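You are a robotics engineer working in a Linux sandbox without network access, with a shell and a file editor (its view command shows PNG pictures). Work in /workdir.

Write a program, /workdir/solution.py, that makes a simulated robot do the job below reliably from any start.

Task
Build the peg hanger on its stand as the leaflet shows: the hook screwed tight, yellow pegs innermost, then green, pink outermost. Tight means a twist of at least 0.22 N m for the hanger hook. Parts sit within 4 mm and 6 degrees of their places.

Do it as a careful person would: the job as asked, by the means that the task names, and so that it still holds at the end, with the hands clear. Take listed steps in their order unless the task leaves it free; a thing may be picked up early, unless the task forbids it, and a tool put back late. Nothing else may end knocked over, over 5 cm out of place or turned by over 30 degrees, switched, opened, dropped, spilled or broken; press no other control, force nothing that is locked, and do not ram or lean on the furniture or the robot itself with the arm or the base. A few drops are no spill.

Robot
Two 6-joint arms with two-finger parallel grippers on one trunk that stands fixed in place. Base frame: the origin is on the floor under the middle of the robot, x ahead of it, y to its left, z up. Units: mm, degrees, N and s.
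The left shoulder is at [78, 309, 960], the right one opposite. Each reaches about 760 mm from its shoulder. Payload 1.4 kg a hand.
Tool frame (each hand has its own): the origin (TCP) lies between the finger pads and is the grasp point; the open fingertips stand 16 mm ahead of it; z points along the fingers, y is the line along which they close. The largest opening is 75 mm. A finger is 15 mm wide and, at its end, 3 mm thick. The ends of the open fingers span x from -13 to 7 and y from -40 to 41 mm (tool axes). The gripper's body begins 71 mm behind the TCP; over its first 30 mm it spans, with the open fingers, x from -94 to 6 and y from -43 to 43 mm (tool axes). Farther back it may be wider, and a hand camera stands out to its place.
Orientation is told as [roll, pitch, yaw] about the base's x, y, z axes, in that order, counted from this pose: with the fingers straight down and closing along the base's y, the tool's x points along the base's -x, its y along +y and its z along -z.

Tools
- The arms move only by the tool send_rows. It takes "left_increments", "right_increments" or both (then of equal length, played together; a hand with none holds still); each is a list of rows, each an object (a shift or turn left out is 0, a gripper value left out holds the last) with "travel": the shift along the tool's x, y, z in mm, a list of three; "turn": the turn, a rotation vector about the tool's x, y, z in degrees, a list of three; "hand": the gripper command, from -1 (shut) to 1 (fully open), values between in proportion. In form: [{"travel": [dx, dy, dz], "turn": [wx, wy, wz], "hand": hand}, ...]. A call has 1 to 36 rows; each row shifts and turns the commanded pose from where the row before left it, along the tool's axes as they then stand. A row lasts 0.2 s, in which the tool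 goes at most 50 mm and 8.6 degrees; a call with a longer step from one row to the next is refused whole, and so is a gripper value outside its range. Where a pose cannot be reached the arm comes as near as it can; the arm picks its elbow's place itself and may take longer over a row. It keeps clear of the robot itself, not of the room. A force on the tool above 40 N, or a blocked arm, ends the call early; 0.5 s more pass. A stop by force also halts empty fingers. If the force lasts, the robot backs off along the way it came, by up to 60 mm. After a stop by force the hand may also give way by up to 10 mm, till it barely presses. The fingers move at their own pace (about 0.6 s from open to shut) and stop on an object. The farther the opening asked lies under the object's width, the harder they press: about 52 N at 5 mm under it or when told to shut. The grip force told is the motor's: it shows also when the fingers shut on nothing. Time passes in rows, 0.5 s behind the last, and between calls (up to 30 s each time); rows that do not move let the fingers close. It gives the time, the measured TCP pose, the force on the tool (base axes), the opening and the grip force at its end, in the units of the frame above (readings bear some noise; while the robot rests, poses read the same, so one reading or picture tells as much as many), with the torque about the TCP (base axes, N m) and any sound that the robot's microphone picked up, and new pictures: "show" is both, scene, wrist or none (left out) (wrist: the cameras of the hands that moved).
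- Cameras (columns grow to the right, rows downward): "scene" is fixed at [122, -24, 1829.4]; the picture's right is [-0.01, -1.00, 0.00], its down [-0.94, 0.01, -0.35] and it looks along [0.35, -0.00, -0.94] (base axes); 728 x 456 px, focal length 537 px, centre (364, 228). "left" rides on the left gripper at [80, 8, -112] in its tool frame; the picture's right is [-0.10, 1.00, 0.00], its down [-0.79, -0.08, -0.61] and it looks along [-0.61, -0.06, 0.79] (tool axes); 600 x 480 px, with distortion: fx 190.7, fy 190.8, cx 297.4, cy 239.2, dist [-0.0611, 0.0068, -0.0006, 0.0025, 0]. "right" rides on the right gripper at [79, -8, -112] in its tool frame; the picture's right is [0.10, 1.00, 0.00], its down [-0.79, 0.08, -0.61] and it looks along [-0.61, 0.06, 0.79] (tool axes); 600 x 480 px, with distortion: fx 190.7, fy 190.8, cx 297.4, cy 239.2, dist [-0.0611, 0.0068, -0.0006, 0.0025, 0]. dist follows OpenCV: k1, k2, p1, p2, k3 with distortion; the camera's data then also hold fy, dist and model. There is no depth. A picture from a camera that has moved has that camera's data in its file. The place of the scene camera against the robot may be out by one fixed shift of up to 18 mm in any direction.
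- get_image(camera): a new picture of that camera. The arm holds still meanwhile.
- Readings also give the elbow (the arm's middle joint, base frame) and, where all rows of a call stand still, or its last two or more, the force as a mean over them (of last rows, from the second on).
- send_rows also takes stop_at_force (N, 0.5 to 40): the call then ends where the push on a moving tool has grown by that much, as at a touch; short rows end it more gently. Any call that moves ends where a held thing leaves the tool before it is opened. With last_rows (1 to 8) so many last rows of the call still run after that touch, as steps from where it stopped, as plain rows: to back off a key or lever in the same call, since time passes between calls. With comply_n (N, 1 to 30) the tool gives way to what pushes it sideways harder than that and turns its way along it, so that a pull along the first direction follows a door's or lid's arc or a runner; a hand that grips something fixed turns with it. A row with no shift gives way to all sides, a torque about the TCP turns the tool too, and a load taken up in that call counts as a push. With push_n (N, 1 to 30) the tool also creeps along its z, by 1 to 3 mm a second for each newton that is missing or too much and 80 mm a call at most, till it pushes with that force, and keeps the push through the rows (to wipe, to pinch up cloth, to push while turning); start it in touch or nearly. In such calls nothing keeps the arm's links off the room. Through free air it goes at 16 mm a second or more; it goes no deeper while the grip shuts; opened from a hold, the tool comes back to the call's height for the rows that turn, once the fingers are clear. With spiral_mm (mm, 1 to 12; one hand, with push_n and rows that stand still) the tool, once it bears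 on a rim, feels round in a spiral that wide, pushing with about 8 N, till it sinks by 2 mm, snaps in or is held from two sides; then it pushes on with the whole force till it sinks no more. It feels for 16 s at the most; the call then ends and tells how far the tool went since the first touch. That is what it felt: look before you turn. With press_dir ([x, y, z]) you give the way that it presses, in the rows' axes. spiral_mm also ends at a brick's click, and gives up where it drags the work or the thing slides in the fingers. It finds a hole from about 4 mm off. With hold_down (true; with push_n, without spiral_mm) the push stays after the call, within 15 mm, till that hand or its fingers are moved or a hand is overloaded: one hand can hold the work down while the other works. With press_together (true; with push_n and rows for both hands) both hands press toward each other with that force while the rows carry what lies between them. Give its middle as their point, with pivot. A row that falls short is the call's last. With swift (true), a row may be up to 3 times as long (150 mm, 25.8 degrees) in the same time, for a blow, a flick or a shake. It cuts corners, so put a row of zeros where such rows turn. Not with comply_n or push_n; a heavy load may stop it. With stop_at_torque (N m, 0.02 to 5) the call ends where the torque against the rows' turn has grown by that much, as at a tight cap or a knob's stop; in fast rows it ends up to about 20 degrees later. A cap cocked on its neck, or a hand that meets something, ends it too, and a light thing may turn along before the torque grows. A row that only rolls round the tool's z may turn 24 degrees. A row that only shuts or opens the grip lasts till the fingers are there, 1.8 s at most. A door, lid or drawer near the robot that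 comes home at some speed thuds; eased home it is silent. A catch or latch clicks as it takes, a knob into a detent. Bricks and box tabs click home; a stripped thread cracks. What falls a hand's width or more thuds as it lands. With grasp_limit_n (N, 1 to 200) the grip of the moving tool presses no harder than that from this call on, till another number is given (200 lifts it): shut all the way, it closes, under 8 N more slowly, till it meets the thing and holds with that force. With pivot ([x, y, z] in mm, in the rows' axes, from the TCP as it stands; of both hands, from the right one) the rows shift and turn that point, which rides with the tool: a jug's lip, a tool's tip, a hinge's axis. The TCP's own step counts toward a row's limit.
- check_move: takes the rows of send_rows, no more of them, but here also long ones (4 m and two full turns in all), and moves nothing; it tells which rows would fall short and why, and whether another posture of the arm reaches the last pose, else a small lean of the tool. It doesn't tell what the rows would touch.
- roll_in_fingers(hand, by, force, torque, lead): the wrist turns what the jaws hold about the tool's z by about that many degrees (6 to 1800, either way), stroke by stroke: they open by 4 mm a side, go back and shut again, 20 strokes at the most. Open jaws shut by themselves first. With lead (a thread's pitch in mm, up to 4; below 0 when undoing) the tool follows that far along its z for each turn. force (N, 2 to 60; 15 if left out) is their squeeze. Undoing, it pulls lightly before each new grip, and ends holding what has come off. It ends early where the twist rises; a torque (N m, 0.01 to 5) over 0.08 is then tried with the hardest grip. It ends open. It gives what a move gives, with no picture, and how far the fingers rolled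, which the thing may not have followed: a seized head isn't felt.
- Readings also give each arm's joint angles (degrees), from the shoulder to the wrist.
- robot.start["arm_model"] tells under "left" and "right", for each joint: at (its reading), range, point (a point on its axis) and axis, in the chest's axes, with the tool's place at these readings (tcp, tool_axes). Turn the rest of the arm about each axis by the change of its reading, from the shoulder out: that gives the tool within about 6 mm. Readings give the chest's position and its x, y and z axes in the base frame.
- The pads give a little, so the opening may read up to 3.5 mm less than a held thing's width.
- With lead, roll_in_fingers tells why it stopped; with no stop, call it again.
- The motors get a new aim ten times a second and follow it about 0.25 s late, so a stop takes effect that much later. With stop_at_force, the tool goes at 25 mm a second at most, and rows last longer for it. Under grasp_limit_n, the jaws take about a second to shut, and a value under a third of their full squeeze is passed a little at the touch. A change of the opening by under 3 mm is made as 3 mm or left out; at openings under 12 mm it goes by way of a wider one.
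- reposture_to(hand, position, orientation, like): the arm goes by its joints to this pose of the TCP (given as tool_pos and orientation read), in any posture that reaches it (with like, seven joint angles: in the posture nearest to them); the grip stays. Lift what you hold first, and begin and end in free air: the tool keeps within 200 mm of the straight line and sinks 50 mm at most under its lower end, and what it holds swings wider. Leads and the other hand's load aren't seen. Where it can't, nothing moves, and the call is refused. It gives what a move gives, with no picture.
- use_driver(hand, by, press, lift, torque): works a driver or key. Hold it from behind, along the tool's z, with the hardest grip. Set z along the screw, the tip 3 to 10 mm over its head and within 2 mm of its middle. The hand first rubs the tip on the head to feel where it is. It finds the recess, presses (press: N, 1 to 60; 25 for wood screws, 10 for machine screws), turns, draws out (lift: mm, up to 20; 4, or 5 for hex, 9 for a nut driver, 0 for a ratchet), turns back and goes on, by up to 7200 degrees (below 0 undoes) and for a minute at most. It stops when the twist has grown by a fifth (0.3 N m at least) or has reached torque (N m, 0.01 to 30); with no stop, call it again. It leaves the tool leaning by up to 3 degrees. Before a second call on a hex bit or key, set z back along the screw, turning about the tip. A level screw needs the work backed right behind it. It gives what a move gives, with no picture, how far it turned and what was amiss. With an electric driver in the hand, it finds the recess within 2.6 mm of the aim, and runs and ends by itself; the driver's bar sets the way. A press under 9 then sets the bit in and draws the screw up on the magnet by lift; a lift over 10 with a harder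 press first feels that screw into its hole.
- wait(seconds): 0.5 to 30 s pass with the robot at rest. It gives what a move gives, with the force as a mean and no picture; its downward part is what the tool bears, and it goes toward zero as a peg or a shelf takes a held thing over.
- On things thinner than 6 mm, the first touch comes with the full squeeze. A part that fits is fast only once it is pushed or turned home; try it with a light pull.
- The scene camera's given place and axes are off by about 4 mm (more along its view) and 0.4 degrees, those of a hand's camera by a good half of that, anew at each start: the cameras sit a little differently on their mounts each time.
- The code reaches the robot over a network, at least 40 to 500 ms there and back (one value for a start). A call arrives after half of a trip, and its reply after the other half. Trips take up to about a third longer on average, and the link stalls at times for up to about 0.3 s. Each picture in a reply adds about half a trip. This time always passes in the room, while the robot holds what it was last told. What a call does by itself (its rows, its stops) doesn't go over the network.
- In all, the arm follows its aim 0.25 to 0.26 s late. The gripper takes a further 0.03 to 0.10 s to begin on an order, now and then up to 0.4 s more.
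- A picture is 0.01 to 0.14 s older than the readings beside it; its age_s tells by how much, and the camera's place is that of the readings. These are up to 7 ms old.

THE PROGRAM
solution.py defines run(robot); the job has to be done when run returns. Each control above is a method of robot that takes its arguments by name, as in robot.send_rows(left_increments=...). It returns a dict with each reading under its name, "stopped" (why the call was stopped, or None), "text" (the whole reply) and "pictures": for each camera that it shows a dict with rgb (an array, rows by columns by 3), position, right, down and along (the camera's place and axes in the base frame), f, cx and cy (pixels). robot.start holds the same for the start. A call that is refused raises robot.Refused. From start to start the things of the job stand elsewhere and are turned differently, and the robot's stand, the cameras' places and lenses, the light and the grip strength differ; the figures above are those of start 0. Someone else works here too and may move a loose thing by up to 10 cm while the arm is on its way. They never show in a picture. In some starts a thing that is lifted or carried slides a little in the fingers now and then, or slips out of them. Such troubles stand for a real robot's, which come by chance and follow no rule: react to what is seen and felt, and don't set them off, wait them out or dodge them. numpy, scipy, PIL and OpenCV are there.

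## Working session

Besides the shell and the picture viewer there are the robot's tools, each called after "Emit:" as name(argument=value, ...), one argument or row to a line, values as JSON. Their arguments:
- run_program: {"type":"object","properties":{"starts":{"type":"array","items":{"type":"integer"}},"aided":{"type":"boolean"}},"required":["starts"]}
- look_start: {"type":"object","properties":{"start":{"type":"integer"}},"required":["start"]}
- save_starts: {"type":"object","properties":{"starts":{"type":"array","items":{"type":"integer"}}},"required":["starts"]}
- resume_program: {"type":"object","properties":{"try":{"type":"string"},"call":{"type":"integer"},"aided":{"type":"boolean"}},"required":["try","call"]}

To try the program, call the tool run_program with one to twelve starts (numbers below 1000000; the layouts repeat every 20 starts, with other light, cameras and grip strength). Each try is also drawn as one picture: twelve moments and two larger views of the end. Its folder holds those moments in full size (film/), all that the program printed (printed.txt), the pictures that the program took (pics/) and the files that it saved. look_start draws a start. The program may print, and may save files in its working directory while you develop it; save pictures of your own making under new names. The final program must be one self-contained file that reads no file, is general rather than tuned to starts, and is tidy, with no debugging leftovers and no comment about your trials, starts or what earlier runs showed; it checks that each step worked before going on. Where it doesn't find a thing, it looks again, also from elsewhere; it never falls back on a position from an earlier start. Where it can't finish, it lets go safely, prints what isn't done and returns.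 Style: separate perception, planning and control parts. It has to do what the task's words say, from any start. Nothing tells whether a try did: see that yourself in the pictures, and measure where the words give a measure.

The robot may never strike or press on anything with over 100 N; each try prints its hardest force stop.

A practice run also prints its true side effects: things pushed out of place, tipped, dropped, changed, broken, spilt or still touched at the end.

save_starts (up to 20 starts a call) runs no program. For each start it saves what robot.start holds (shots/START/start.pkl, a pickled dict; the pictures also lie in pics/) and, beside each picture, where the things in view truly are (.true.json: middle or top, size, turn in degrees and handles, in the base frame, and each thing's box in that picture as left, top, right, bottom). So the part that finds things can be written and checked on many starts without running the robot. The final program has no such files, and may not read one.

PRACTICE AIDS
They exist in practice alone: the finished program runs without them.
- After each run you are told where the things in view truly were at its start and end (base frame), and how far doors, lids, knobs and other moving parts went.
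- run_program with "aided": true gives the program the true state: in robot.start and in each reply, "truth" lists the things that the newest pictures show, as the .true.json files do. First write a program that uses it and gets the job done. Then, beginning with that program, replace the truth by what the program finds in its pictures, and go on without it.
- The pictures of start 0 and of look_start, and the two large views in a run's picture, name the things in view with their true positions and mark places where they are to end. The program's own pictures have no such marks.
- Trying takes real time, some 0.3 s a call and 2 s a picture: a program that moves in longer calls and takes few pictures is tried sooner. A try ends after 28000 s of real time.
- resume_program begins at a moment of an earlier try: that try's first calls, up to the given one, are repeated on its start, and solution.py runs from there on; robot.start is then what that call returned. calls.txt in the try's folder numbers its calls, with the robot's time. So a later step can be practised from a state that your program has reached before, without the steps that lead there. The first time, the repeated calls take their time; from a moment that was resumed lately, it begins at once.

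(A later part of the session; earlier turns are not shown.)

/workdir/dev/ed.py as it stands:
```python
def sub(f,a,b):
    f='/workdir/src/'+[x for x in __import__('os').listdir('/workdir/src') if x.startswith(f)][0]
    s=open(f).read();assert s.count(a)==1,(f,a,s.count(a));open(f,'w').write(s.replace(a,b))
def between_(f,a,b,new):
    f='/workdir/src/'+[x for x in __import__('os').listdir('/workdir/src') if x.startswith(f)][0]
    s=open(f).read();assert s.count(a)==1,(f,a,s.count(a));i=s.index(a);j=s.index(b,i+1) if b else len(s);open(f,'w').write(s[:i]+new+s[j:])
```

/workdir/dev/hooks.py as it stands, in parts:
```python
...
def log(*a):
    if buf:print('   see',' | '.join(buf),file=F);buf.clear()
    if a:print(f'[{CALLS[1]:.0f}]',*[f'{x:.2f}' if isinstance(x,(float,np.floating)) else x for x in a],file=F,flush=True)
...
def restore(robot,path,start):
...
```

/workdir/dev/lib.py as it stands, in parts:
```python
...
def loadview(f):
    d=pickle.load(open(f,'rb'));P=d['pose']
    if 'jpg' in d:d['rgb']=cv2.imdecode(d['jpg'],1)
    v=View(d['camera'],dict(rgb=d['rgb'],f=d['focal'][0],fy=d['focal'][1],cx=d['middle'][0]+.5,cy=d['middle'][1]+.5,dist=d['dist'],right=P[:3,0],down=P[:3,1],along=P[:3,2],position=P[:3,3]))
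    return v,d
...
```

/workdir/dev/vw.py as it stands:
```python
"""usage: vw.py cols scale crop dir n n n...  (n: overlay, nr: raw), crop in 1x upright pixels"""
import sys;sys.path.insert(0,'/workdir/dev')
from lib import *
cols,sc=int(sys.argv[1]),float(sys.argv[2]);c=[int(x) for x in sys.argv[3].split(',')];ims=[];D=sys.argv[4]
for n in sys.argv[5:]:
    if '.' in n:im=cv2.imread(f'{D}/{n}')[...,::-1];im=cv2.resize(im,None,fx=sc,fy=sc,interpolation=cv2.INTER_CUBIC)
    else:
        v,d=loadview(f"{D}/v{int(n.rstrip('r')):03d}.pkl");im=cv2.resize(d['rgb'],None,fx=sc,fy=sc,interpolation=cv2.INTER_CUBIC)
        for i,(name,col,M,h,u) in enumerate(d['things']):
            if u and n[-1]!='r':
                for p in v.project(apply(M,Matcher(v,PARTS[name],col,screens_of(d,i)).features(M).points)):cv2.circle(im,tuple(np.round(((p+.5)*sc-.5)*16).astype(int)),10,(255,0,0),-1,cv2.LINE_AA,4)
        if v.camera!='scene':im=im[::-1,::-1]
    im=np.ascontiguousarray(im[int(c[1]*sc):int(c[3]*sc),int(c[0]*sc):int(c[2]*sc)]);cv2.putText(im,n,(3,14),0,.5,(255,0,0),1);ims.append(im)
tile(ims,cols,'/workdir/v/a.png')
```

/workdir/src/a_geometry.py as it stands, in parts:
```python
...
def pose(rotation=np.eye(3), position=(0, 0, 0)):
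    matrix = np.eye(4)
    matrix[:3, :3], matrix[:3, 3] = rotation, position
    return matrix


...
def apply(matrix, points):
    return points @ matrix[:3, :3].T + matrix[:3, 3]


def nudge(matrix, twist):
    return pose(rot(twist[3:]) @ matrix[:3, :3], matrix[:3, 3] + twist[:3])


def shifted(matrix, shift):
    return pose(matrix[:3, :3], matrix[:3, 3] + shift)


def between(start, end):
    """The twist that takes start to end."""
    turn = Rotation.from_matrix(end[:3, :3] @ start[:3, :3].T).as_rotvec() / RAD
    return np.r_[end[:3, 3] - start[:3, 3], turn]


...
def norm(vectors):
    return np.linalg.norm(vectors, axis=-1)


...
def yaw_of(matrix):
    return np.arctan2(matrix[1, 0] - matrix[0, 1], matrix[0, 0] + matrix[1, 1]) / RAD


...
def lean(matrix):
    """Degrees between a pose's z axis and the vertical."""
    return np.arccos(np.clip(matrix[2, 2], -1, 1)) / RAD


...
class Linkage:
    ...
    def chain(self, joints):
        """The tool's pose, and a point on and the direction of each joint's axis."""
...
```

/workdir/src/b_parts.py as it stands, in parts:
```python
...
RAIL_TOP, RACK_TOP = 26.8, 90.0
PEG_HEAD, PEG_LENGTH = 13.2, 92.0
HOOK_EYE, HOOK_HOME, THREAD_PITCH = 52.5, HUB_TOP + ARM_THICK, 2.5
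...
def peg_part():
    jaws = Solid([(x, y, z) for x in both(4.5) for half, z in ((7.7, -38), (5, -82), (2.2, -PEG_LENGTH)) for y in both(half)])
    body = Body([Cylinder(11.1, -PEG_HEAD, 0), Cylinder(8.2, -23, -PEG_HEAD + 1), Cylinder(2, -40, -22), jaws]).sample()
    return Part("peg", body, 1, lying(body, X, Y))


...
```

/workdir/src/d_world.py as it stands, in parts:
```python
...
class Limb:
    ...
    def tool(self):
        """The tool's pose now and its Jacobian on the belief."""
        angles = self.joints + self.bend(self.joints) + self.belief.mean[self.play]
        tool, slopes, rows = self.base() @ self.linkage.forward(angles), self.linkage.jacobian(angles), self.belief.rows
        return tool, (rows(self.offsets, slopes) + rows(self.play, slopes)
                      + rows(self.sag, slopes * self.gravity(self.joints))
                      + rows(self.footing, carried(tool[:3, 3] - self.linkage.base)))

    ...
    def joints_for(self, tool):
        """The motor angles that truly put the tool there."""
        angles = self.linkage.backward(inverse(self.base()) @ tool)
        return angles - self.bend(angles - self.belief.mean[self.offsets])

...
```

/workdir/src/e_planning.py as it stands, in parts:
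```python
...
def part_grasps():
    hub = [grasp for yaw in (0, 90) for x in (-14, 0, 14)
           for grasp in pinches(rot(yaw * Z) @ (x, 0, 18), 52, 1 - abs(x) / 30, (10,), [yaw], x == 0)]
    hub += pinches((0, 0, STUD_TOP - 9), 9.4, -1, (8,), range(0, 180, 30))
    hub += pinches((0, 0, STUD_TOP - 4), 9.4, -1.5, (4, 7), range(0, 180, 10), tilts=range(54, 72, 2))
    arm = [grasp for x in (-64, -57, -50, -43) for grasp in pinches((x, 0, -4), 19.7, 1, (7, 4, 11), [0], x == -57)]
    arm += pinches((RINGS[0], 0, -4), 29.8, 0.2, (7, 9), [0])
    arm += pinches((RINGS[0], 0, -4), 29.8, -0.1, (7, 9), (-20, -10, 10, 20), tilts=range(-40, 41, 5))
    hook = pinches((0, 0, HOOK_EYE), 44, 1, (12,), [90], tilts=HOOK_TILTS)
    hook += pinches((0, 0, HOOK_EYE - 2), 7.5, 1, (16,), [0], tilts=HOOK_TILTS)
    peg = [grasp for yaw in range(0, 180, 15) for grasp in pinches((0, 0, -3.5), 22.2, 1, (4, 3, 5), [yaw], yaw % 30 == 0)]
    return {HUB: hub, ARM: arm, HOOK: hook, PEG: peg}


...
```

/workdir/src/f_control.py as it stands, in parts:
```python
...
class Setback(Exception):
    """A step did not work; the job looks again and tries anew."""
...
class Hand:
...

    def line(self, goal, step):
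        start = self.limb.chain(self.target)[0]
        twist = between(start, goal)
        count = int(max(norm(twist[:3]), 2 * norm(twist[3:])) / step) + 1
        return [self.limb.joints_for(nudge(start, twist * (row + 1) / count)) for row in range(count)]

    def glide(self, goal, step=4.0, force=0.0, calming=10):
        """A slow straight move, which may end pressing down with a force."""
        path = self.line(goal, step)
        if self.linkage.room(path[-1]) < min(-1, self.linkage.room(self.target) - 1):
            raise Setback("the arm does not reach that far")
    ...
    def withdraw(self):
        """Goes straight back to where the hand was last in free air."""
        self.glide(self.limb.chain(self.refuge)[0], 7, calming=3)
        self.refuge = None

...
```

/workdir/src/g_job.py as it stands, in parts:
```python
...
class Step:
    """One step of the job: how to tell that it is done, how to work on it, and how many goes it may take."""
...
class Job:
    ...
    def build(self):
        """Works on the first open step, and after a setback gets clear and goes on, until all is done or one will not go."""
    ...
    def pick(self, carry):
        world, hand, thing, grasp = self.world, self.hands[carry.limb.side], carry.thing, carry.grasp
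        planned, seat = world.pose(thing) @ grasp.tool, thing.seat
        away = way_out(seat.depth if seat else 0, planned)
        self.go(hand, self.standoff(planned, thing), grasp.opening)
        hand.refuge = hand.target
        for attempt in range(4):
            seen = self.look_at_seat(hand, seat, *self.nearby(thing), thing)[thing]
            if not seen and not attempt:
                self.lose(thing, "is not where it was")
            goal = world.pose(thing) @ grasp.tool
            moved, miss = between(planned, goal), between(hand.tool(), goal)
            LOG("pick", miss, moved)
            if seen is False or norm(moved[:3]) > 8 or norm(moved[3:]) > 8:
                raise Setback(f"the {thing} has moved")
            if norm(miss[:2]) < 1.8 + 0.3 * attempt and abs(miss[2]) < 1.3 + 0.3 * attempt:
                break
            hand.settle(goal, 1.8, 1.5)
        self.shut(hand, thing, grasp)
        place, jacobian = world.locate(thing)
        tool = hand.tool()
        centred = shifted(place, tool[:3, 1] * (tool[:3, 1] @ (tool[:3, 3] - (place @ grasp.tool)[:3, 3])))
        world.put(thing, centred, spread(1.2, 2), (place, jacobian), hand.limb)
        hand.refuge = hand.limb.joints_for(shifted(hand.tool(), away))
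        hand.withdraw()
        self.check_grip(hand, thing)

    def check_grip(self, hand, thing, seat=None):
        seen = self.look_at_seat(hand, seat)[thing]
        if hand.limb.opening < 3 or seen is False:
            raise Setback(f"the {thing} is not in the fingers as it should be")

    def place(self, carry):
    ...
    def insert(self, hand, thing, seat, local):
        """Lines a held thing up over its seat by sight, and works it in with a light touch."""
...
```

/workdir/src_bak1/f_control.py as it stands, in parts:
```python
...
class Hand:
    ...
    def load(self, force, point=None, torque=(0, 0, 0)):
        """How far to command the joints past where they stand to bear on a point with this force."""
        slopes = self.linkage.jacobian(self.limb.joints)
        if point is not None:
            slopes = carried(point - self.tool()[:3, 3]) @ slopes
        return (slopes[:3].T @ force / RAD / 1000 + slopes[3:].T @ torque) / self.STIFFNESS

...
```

Emit:
resume_program(
  try="021_start20",
  call=431,
)

```text
start 20: the program ran to its end; ended at 1173 s after 18 calls; force stops 1, the hardest at 40 N; side effects: sock peg yellow1 is still touched; picture: runs/022_start20/film.png
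truly, at the start (base frame, mm): hanger hub middle [551.0, 158.0, 765.0], turned -94.0 degrees; hanger arm middle [414.0, 295.0, 761.0], turned -74.0 degrees; hanger arm middle [462.0, 308.0, 761.0], turned -74.0 degrees; hanger arm middle [510.0, 322.0, 761.0], turned -74.0 degrees; hanger arm middle [558.0, 336.0, 761.0], turned -74.0 degrees; hanging peg middle [510.0, -369.0, 797.0], turned -90.0 degrees; hanging peg middle [460.0, -231.0, 797.0], turned -90.0 degrees; hanging peg middle [460.0, -369.0, 797.0], turned -90.0 degrees; hanging peg middle [560.0, -369.0, 797.0], turned -90.0 degrees; hanging peg middle [460.0, -323.0, 797.0], turned -90.0 degrees; hanging peg middle [510.0, -277.0, 797.0], turned -90.0 degrees; hanging peg middle [560.0, -231.0, 797.0], turned -90.0 degrees; hanging peg middle [510.0, -231.0, 797.0], turned -90.0 degrees; hanging peg middle [560.0, -277.0, 797.0], turned -90.0 degrees; hanging peg middle [560.0, -323.0, 797.0], turned -90.0 degrees; hanging peg middle [460.0, -277.0, 797.0], turned -90.0 degrees
truly, at the end (base frame, mm): hanger hub middle [535.0, 0.0, 850.0], turned -134.0 degrees; hanger arm middle [597.0, 62.0, 848.0], turned 45.0 degrees; hanger arm middle [471.0, 61.0, 848.0], turned 136.0 degrees; hanger arm middle [597.0, -62.0, 848.0], turned -45.0 degrees; hanger arm middle [473.0, -63.0, 848.0], turned -134.0 degrees; hanging peg middle [510.0, -369.0, 797.0], turned -90.0 degrees; hanging peg middle [192.0, 497.0, 952.0], turned 7.0 degrees; hanging peg middle [460.0, -369.0, 797.0], turned -90.0 degrees; hanging peg middle [560.0, -369.0, 797.0], turned -90.0 degrees; hanging peg middle [460.0, -323.0, 797.0], turned -90.0 degrees; hanging peg middle [510.0, -277.0, 797.0], turned -90.0 degrees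; hanging peg middle [560.0, -231.0, 797.0], turned -90.0 degrees; hanging peg middle [510.0, -231.0, 797.0], turned -90.0 degrees; hanging peg middle [560.0, -277.0, 797.0], turned -90.0 degrees; hanging peg middle [560.0, -323.0, 797.0], turned -90.0 degrees; hanging peg middle [460.0, -277.0, 797.0], turned -90.0 degrees
Setback: stopped in row 3 (left hand): the force on the tool passed its limit at 40 N (the readings are from after the stop); the commanded pose is now the measured one
Setback: the arm does not reach that far
Setback: no way to bring the yellow peg to its place
Setback: no way to bring the yellow peg to its place
Setback: no way to bring the yellow peg to its place
Setback: no way to bring the yellow peg to its place
Setback: no way to bring the yellow peg to its place
Not done: hang the yellow pegs
Not done: check the hanger
```

```bash
cd /workdir; cut -c1-240 runs/022_start20/log.txt; python dev/vw.py 2 2 100,100,500,420 runs/022_start20 1 2 3 4
```

```text
[1127] DUMP d0003_hang_the_yellow_pegs_1 call 3 real 321 cpu 1
[1127] PLAN yellow peg left -4.53 22.20 [ 456.71 -230.89  843.08] [585.5   46.   874.51] True [ 0.52 -0.63 -0.57]
[1135]   miss sweep left [-0.13 -0.86  2.32 -0.27 -0.18  0.32] [1.9  0.27 0.17] [54.54 50.04 70.17  4.83 96.71  8.99]
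   see #1 | rack 0.68/0.8 0.5 X0 | peg 0.66/0.8 0.9 X2 | peg 0.95/0.3 0.5 X2 | peg 0.76/0.5 0.6 X2
[1135] pick [ 13.04 -14.45 -32.96  -0.29  -0.29   0.42] [-0.1  -0.08  0.08  0.08 -0.04  0.1 ]
[1140]   miss settle left [ 0.   -0.87  0.29 -0.12 -0.04  0.23] [1.84 0.   0.84] [54.29 57.64 64.18  3.22 96.65  8.78]
   see #2 | rack 0.70/0.7 0.9 X1 | peg 0.66/0.7 0.9 X6 | peg - | peg 0.79/0.5 0.4 X1
[1140] pick [-0.49 -2.11  0.69 -0.18  0.    0.13] [ 0.01 -0.13  0.12  0.14  0.02  0.1 ]
[1143]   miss settle left [-0.49  0.28 -0.33  0.06  0.05  0.41] [ 1.84 -0.25  0.92] [54.28 57.72 63.94  3.48 96.64  8.76]
   see #3 | rack 0.75/0.7 0.5 X0 | peg 0.67/0.6 1.7 X4 | peg - | peg 0.74/0.5 0.6 X4
[1143] pick [-0.24 -0.11 -0.24  0.06  0.25  0.27] [ 0.09 -0.14  0.13  0.24  0.14  0.07]
[1146] shut 21.90 22.20
   see #4 | peg 0.51/0.4 3.3 X70
[1150] grip [ 0.53 -0.53 -0.04 -0.3  -0.31 -0.25]
[1152] TEXT left ['stops so far: 1, the hardest at 40 N', 'stopped in row 3 (left hand): the force on the tool passed its limit at 40 N (the readings are from after the stop); the commanded pose is now the measured one']
[1152] SETBACK stopped in row 3 (left hand): the force on the tool passed its limit at 40 N (the readings are from after the stop); the commanded pose is now the measured one
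[1152] DUMP d0013_hang_the_yellow_pegs_2 call 13 real 340 cpu 6
[1152] PLAN yellow peg left -3.89 22.90 [ 444.03 -217.64  862.42] [585.56  46.09 874.38] True [ 0.35 -0.76 -0.55]
[1161] TEXT left ['stops so far: 1, the hardest at 40 N']
[1161]   miss sweep left [-1.47 -3.85 -3.96 -0.84 -0.45 -0.15] [ 3.12  0.86 -0.18] [ 15.05  41.57  62.92  30.83  48.56 -28.15]
   see #5 | stand 0.82/0.2 1.9 X4 | arm 0.82/0.6 5.1 X13 | arm 0.91/0.9 3.7 X29 | arm 0.98/0.4 4.9 X21 | arm 0.83/0.8 1.2 X3 | hub 0.68/0.4 0.5 X5 | peg 0.66/0.9 8.0 X349
[1161] SETBACK the arm does not reach that far
[1161] DUMP d0015_hang_the_yellow_pegs_3 call 15 real 346 cpu 7
[1163] SETBACK no way to bring the yellow peg to its place
[1163] DUMP d0016_hang_the_yellow_pegs_4 call 16 real 348 cpu 7
[1163] SETBACK no way to bring the yellow peg to its place
[1163] DUMP d0016_hang_the_yellow_pegs_5 call 16 real 348 cpu 7
[1163] SETBACK no way to bring the yellow peg to its place
[1163] DUMP d0016_hang_the_yellow_pegs_6 call 16 real 348 cpu 8
[1163] SETBACK no way to bring the yellow peg to its place
[1163] DUMP d0016_hang_the_yellow_pegs_7 call 16 real 348 cpu 8
[1163] SETBACK no way to bring the yellow peg to its place
[1173]   miss sweep left [ 0.09 -2.45 -9.8  -0.34 -0.13 -0.1 ] [ 0.78  0.6  -0.59] [-55.   5.  95.  80.  90.   0.]
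```

View /workdir/v/a.png

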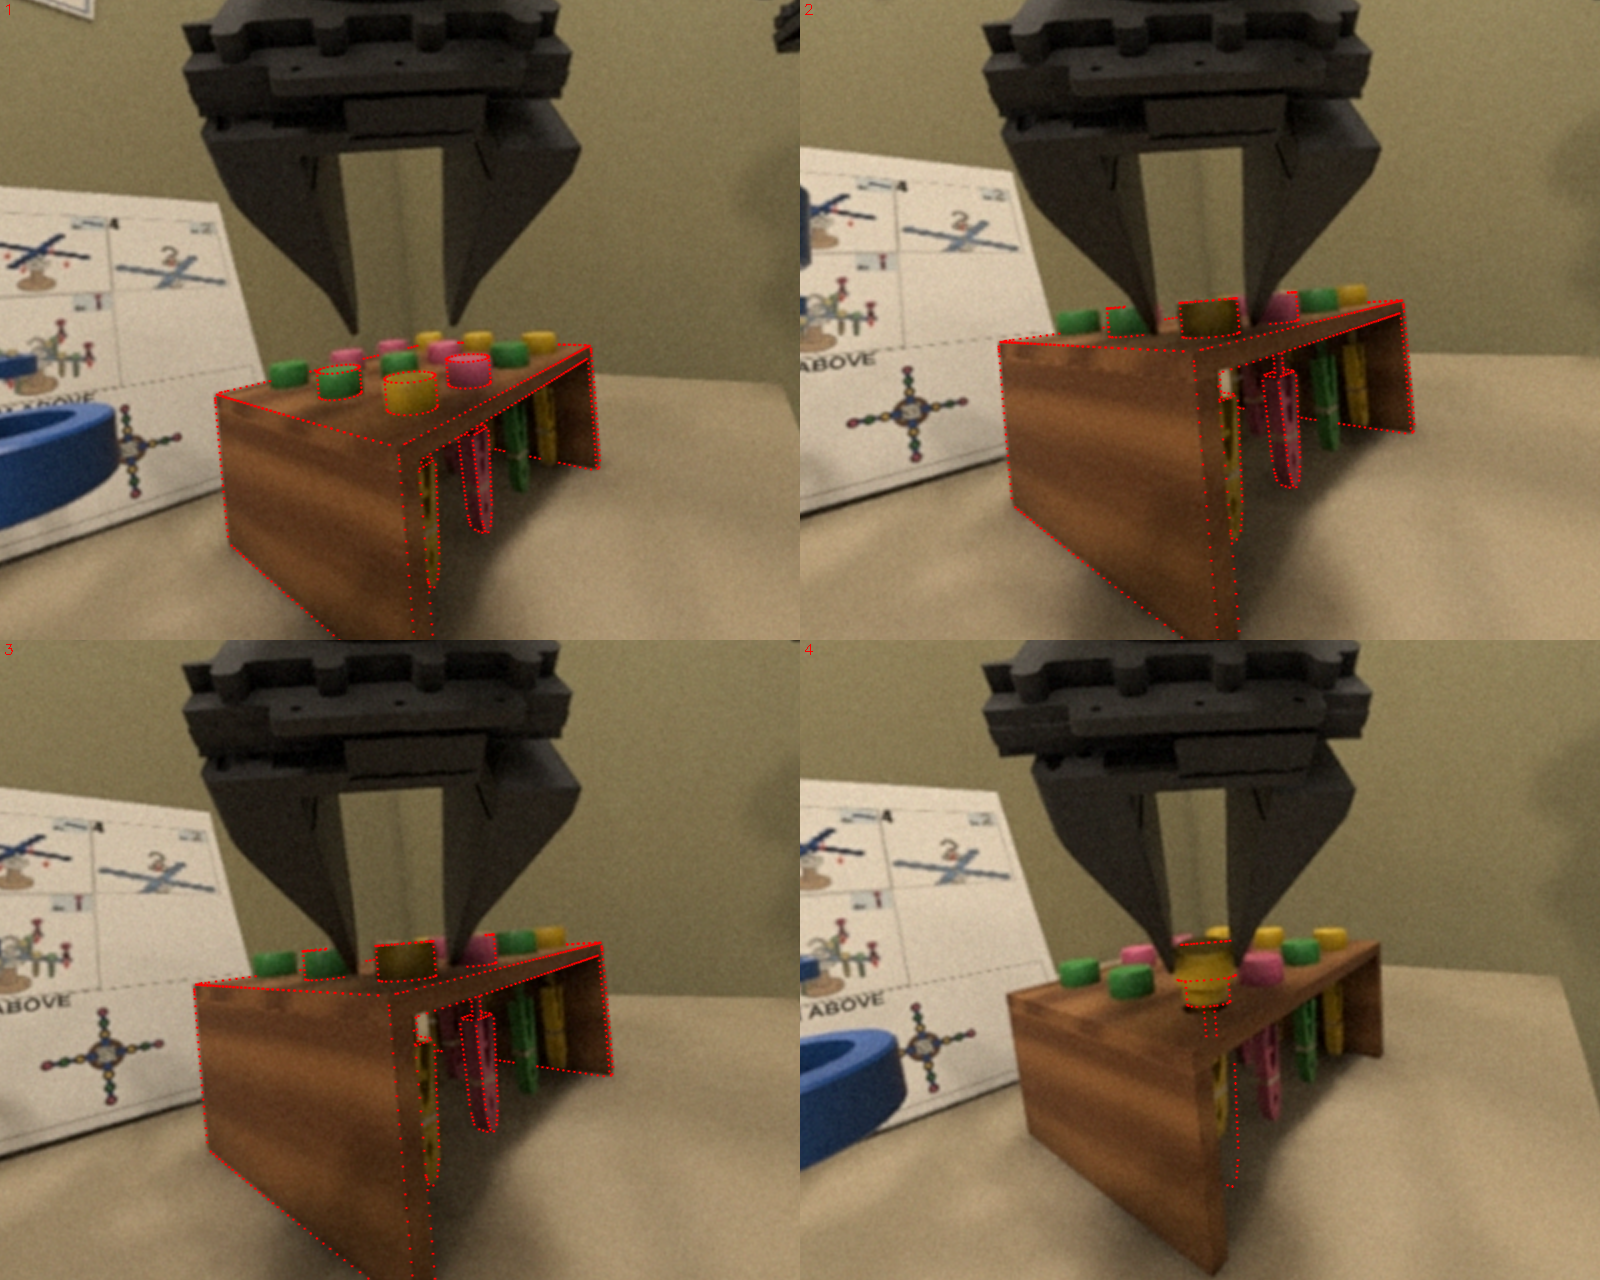

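```bash
cd /workdir; python - <<'EOF'
import pickle
for f in('dev/s20_arms.pkl','dev/s20_c4.pkl'):
    d=pickle.load(open(f,'rb'));print([t[2] for t in d['things']])
EOF
grep -n "def seats" -A3 dev/hooks.py | cut -c1-200; grep -n "way_out" src/*.py
```

```text
[None, None, None, 0, None, None, 14, 15, 16, 17, 2, 5, 6, 10, 3, 8, 9, 13, 4, 7, 11, 12]
[None, None, None, 0, None, None, 14, 15, 16, 17, 2, 5, 6, 10, 3, 8, 9, 13, 4, 7, 11, 12]
23:def seats():return [J.tenon,J.stud]+J.holes+J.sockets+sum(J.rings.values(),[])
24-def dump(name):
25-    W=J.world;S=seats();name=f'd{J.robot.calls:04d}_{name}'
26-    pickle.dump(dict(flags={k:getattr(J,k) for k in('surveyed','inspected','tight','screwed')},mean=W.belief.mean,cov=W.belief.covariance,things=[(t.place,t.holder and t.holder.side,t.seat and S.in
src/e_planning.py:75:        shifts = [0 * Z, 0.6 * way_in(tool)] + [share * way_out(depth, tool) for share in (0.5, 1)]
src/e_planning.py:102:def way_out(depths, tools):
src/e_planning.py:113:    high[:, :3, 3] += way_out(np.broadcast_to(depths, down.shape)[down], low)
src/g_job.py:382:        away = way_out(seat.depth if seat else 0, planned)
src/g_job.py:437:        self.go(hand, shifted(tool, 0.7 * way_out(0, tool)))
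```

```bash
cd /workdir; python dev/vw.py 3 5 240,200,390,420 runs/022_start20 3r 4r 5r; tail -22 runs/022_start20/calls.txt | cut -c1-250; ls runs/022_start20/film
```

```text
428 1114.3 s send_rows
429 1117.0 s send_rows
430 1119.6 s send_rows
431 1119.8 s get_image
432 1121.8 s send_rows
433 1123.6 s send_rows
434 1126.7 s send_rows
435 1135.4 s send_rows
436 1135.5 s get_image
437 1139.7 s send_rows
438 1139.8 s get_image
439 1143.2 s send_rows
440 1143.4 s get_image
441 1145.5 s send_rows
442 1149.8 s send_rows
443 1149.9 s get_image
444 1152.3 s send_rows
445 1160.6 s send_rows
446 1160.8 s get_image
447 1163.0 s send_rows
448 1171.2 s send_rows
449 1172.6 s send_rows
00_706s.png
01_745s.png
02_789s.png
03_833s.png
04_880s.png
05_928s.png
06_928s.png
07_984s.png
08_1039s.png
09_1096s.png
10_1161s.png
11_1173s.png
```

View /workdir/v/a.png

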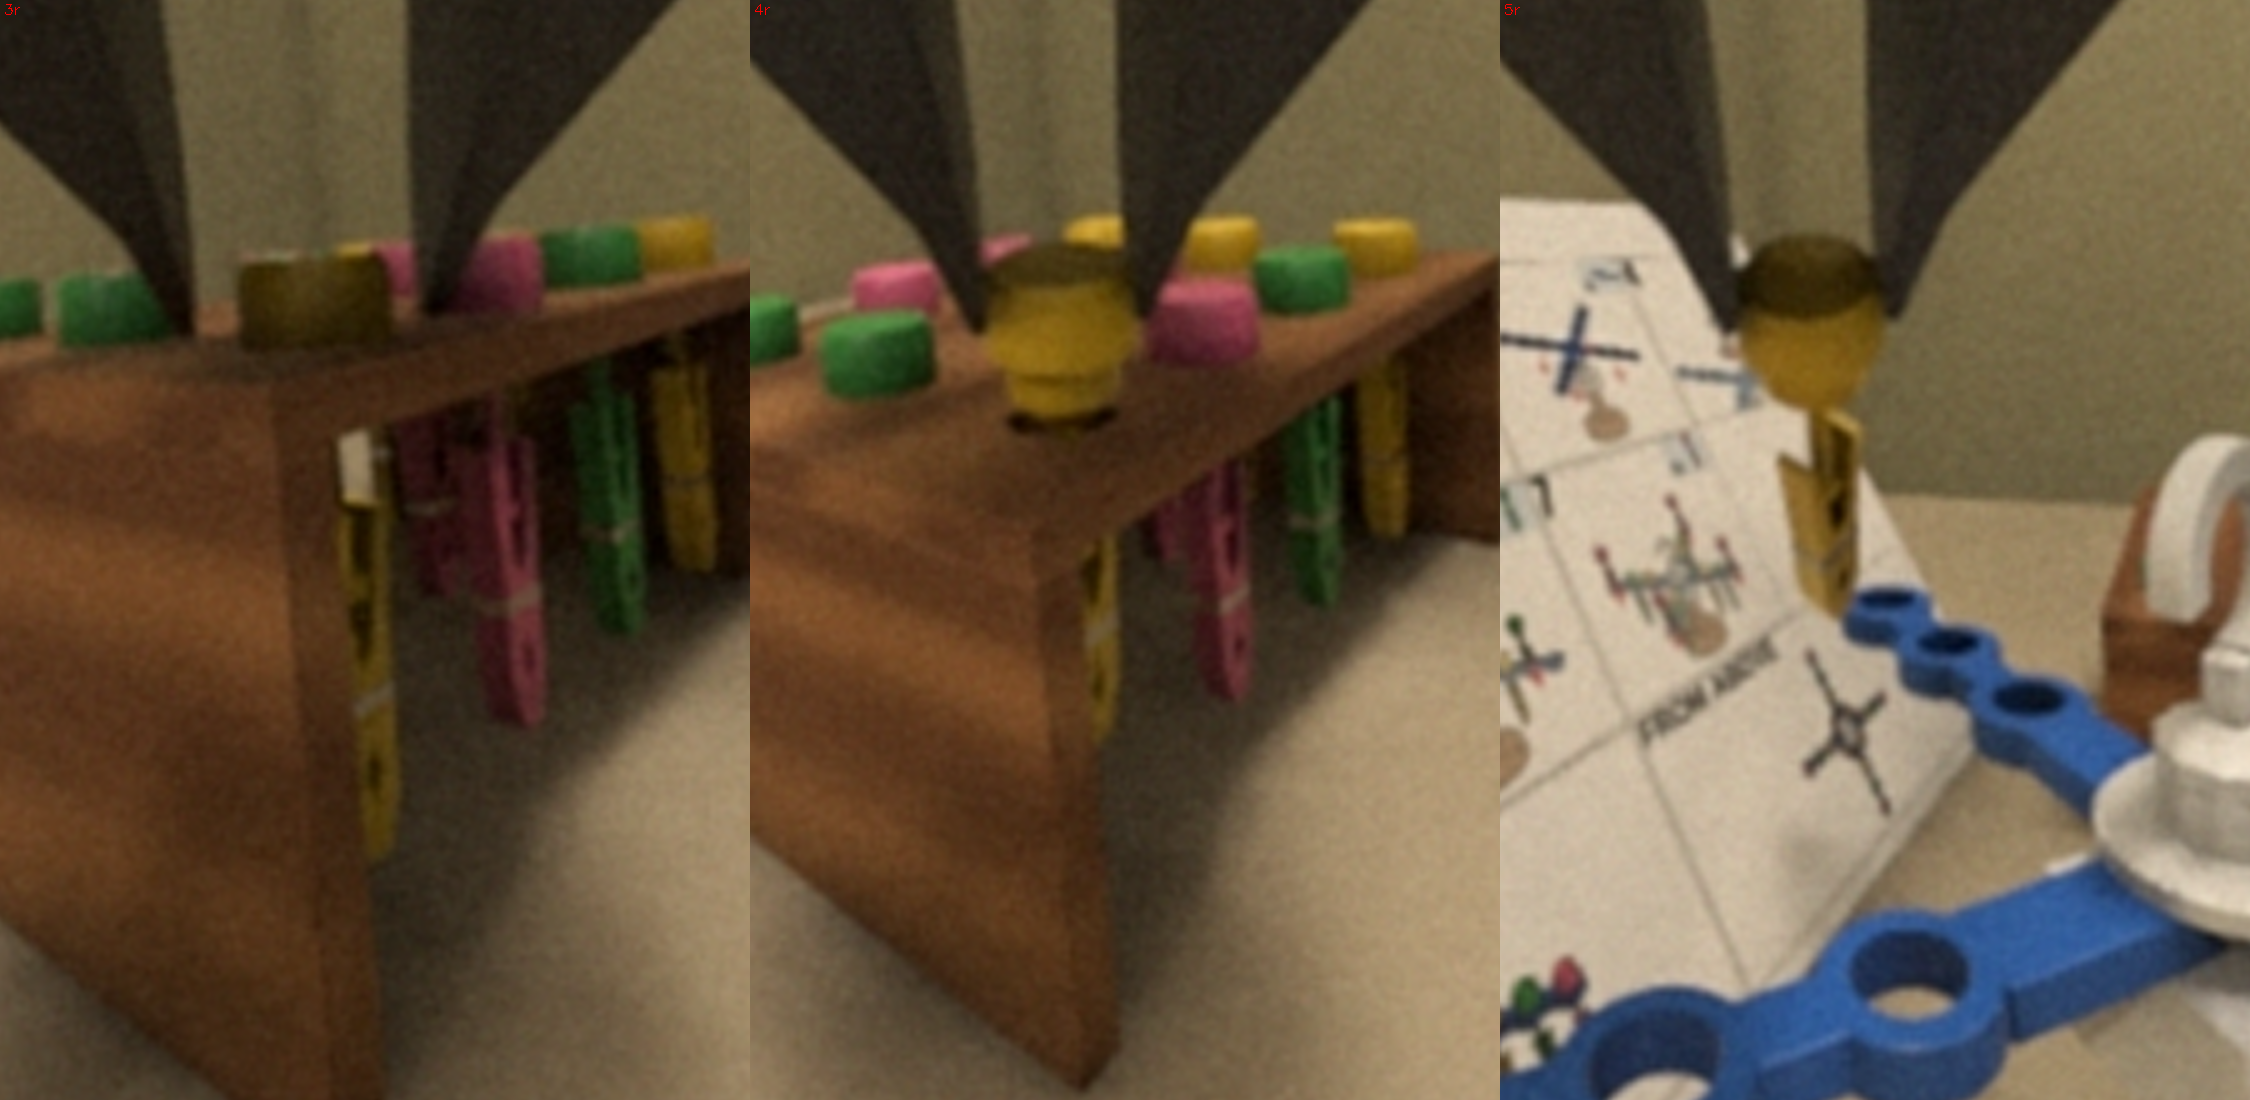

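```bash
cd /workdir; python - <<'EOF'
import sys;sys.path.insert(0,'dev')
from lib import *
T={}
for n in (3,4,5):
    v,d=loadview(f'runs/022_start20/v{n:03d}.pkl');T[n]=d['tools']['left'][0];print(n,T[n][:3,3],T[n][:3,2],d['tools']['left'][1])
    for t in d['things']:
        if t[0]=='peg' and (t[3] or norm(t[2][:3,3]-T[n][:3,3])<20):print('  peg',t[2][:3,3],lean(t[2]),yaw_of(t[2]))
print(between(T[3],T[4]))
EOF
ls runs/022_start20/pics | head; cat runs/022_start20/printed.txt | head -20
```

```text
3 [ 449.11 -223.14  846.78] [ 0.58 -0.57 -0.58] 34.9
  peg [ 456.79 -231.01  843.16] 0.6518054901524147 0.6435131109315704
4 [ 438.64 -211.61  869.99] [ 0.52 -0.52 -0.68] 21.9
  peg [ 445.56 -218.53  865.26] 8.590659527320375 -0.24185081208243128
5 [585.76  64.09 978.02] [ 0.35 -0.75 -0.57] 22.0
  peg [593.18  49.03 972.38] 37.646994395031335 -19.573500608942794
[-10.46  11.53  23.21   5.77   5.14  -0.86]
490_left.json
490_left.png
495_left.json
495_left.png
497_left.json
497_left.png
499_left.json
499_left.png
502_left.json
502_left.png
Setback: stopped in row 3 (left hand): the force on the tool passed its limit at 40 N (the readings are from after the stop); the commanded pose is now the measured one
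Setback: the arm does not reach that far
Setback: no way to bring the yellow peg to its place
Setback: no way to bring the yellow peg to its place
Setback: no way to bring the yellow peg to its place
Setback: no way to bring the yellow peg to its place
Setback: no way to bring the yellow peg to its place
Not done: hang the yellow pegs
Not done: check the hanger
```

```bash
cd /workdir/dev; python - <<'EOF'
from ed import *
sub('b_','PEG_HEAD, PEG_LENGTH = 13.2, 92.0','PEG_HEAD, PEG_HANDLES, PEG_LENGTH = 13.2, 38.0, 92.0')
sub('b_','((7.7, -38), ','((7.7, -PEG_HANDLES), ')
sub('f_','''    def line(self, goal, step):
        start = self.limb.chain(self.target)[0]
        twist = between(start, goal)
        count = int(max(norm(twist[:3]), 2 * norm(twist[3:])) / step) + 1
        return [self.limb.joints_for(nudge(start, twist * (row + 1) / count)) for row in range(count)]

    def glide(self, goal, step=4.0, force=0.0, calming=10):
        """A slow straight move, which may end pressing down with a force."""
        path = self.line(goal, step)
''','''    def line(self, goal, step, wobble):
        start = self.limb.chain(self.target)[0]
        twist = between(start, goal)
        count = int(max(norm(twist[:3]), 2 * norm(twist[3:])) / step) + 1
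        tools = [shifted(nudge(start, twist * row / count), wobble * np.sqrt(row / count) * rot(50 * row * Z) @ X)
                 for row in range(1, count)]
        return [self.limb.joints_for(tool) for tool in tools + [goal]]

    def glide(self, goal, step=4.0, force=0.0, calming=10, wobble=0.0):
        """A slow straight move, which may spiral round its line and may end pressing down with a force."""
        path = self.line(goal, step, wobble)
''')
sub('g_','''        hand.refuge = hand.limb.joints_for(shifted(hand.tool(), away))
        hand.withdraw()
        self.check_grip(hand, thing)
''','''        hand.refuge = hand.limb.joints_for(shifted(tool, place[:3, 3] - centred[:3, 3] + away))
        if seat and thing.part is PEG:
            self.draw(hand, thing, place)
        hand.withdraw()
        self.check_grip(hand, thing)

    def draw(self, hand, peg, home):
        """Eases a peg's handles up into its hole; off the middle, they catch under the rim."""
        def lacking(rise):
            return apply(home, (rise - PEG_HANDLES) * Z) - apply(self.world.pose(peg), -PEG_HANDLES * Z)

        for attempt in range(6):
            hand.glide(shifted(hand.tool(), lacking(12)), 3, calming=4)
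            LOG("draw", attempt, lacking(12))
            hand.glide(shifted(hand.tool(), lacking(28)), 0.7, calming=3, wobble=1.2 + 0.6 * attempt)
            LOG("draw", attempt, lacking(28), hand.reply[hand.side + "_ft_force"])
            if lacking(23)[2] < 0:
                return
        raise Setback(f"the {peg} does not come out")
''')
sub('e_','1, (4, 3, 5), [yaw]','1, (4, 3, 5, 6), [yaw]')
EOF
cd ..; cp runs/022_start20/d0003*.pkl dev/s20_tight.pkl
cat > solution.py <<'EOF'
import sys;sys.path.insert(0,'/workdir/dev')
import hooks
from hooks import *
def run(robot):
    J=restore(robot,'/workdir/dev/s20_tight.pkl','/workdir/dev/s20_start.pkl')
    try:
        steps=J.steps;J.steps=lambda:[Step(s.name,s.done,s.work,7) for s in steps() if 'green' not in s.name and 'pink' not in s.name]
        J.build()
    except Exception:log(traceback.format_exc())
EOF
python -c "import sys;sys.path.insert(0,'dev');import lib"
```

```text
(no output)
```

Emit:
resume_program(
  try="022_start20",
  call=434,
)

```text
start 20: the program ran to its end; ended at 1413 s after 121 calls; force stops 1, the hardest at 40 N; side effects: none; picture: runs/023_start20/film.png
truly, at the start (base frame, mm): hanger hub middle [551.0, 158.0, 765.0], turned -94.0 degrees; hanger arm middle [414.0, 295.0, 761.0], turned -74.0 degrees; hanger arm middle [462.0, 308.0, 761.0], turned -74.0 degrees; hanger arm middle [510.0, 322.0, 761.0], turned -74.0 degrees; hanger arm middle [558.0, 336.0, 761.0], turned -74.0 degrees; hanging peg middle [510.0, -369.0, 797.0], turned -90.0 degrees; hanging peg middle [460.0, -231.0, 797.0], turned -90.0 degrees; hanging peg middle [460.0, -369.0, 797.0], turned -90.0 degrees; hanging peg middle [560.0, -369.0, 797.0], turned -90.0 degrees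; hanging peg middle [460.0, -323.0, 797.0], turned -90.0 degrees; hanging peg middle [510.0, -277.0, 797.0], turned -90.0 degrees; hanging peg middle [560.0, -231.0, 797.0], turned -90.0 degrees; hanging peg middle [510.0, -231.0, 797.0], turned -90.0 degrees; hanging peg middle [560.0, -277.0, 797.0], turned -90.0 degrees; hanging peg middle [560.0, -323.0, 797.0], turned -90.0 degrees; hanging peg middle [460.0, -277.0, 797.0], turned -90.0 degrees
truly, at the end (base frame, mm): hanger hub middle [535.0, 0.0, 850.0], turned -138.0 degrees; hanger arm middle [598.0, 61.0, 848.0], turned 45.0 degrees; hanger arm middle [476.0, 65.0, 848.0], turned 132.0 degrees; hanger arm middle [590.0, -68.0, 848.0], turned -52.0 degrees; hanger arm middle [469.0, -59.0, 848.0], turned -138.0 degrees; hanging peg middle [577.0, -53.0, 830.0], turned -63.0 degrees; hanging peg middle [584.0, 48.0, 830.0], turned -117.0 degrees; hanging peg middle [484.0, -46.0, 830.0], turned -75.0 degrees; hanging peg middle [560.0, -369.0, 797.0], turned -90.0 degrees; hanging peg middle [460.0, -323.0, 797.0], turned -90.0 degrees; hanging peg middle [510.0, -277.0, 797.0], turned -90.0 degrees; hanging peg middle [560.0, -231.0, 797.0], turned -90.0 degrees; hanging peg middle [510.0, -231.0, 797.0], turned -90.0 degrees; hanging peg middle [560.0, -277.0, 797.0], turned -90.0 degrees; hanging peg middle [560.0, -323.0, 797.0], turned -90.0 degrees; hanging peg middle [460.0, -277.0, 797.0], turned -90.0 degrees
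Setback: stopped in row 7 (left hand): the force on the tool passed its limit at 40 N (the readings are from after the stop); the commanded pose is now the measured one
Setback: the yellow peg is not in the fingers as it should be
Setback: the yellow peg is not in the fingers as it should be
Setback: the yellow peg is not in the fingers as it should be
Not done: hang the yellow pegs
Not done: check the hanger
```

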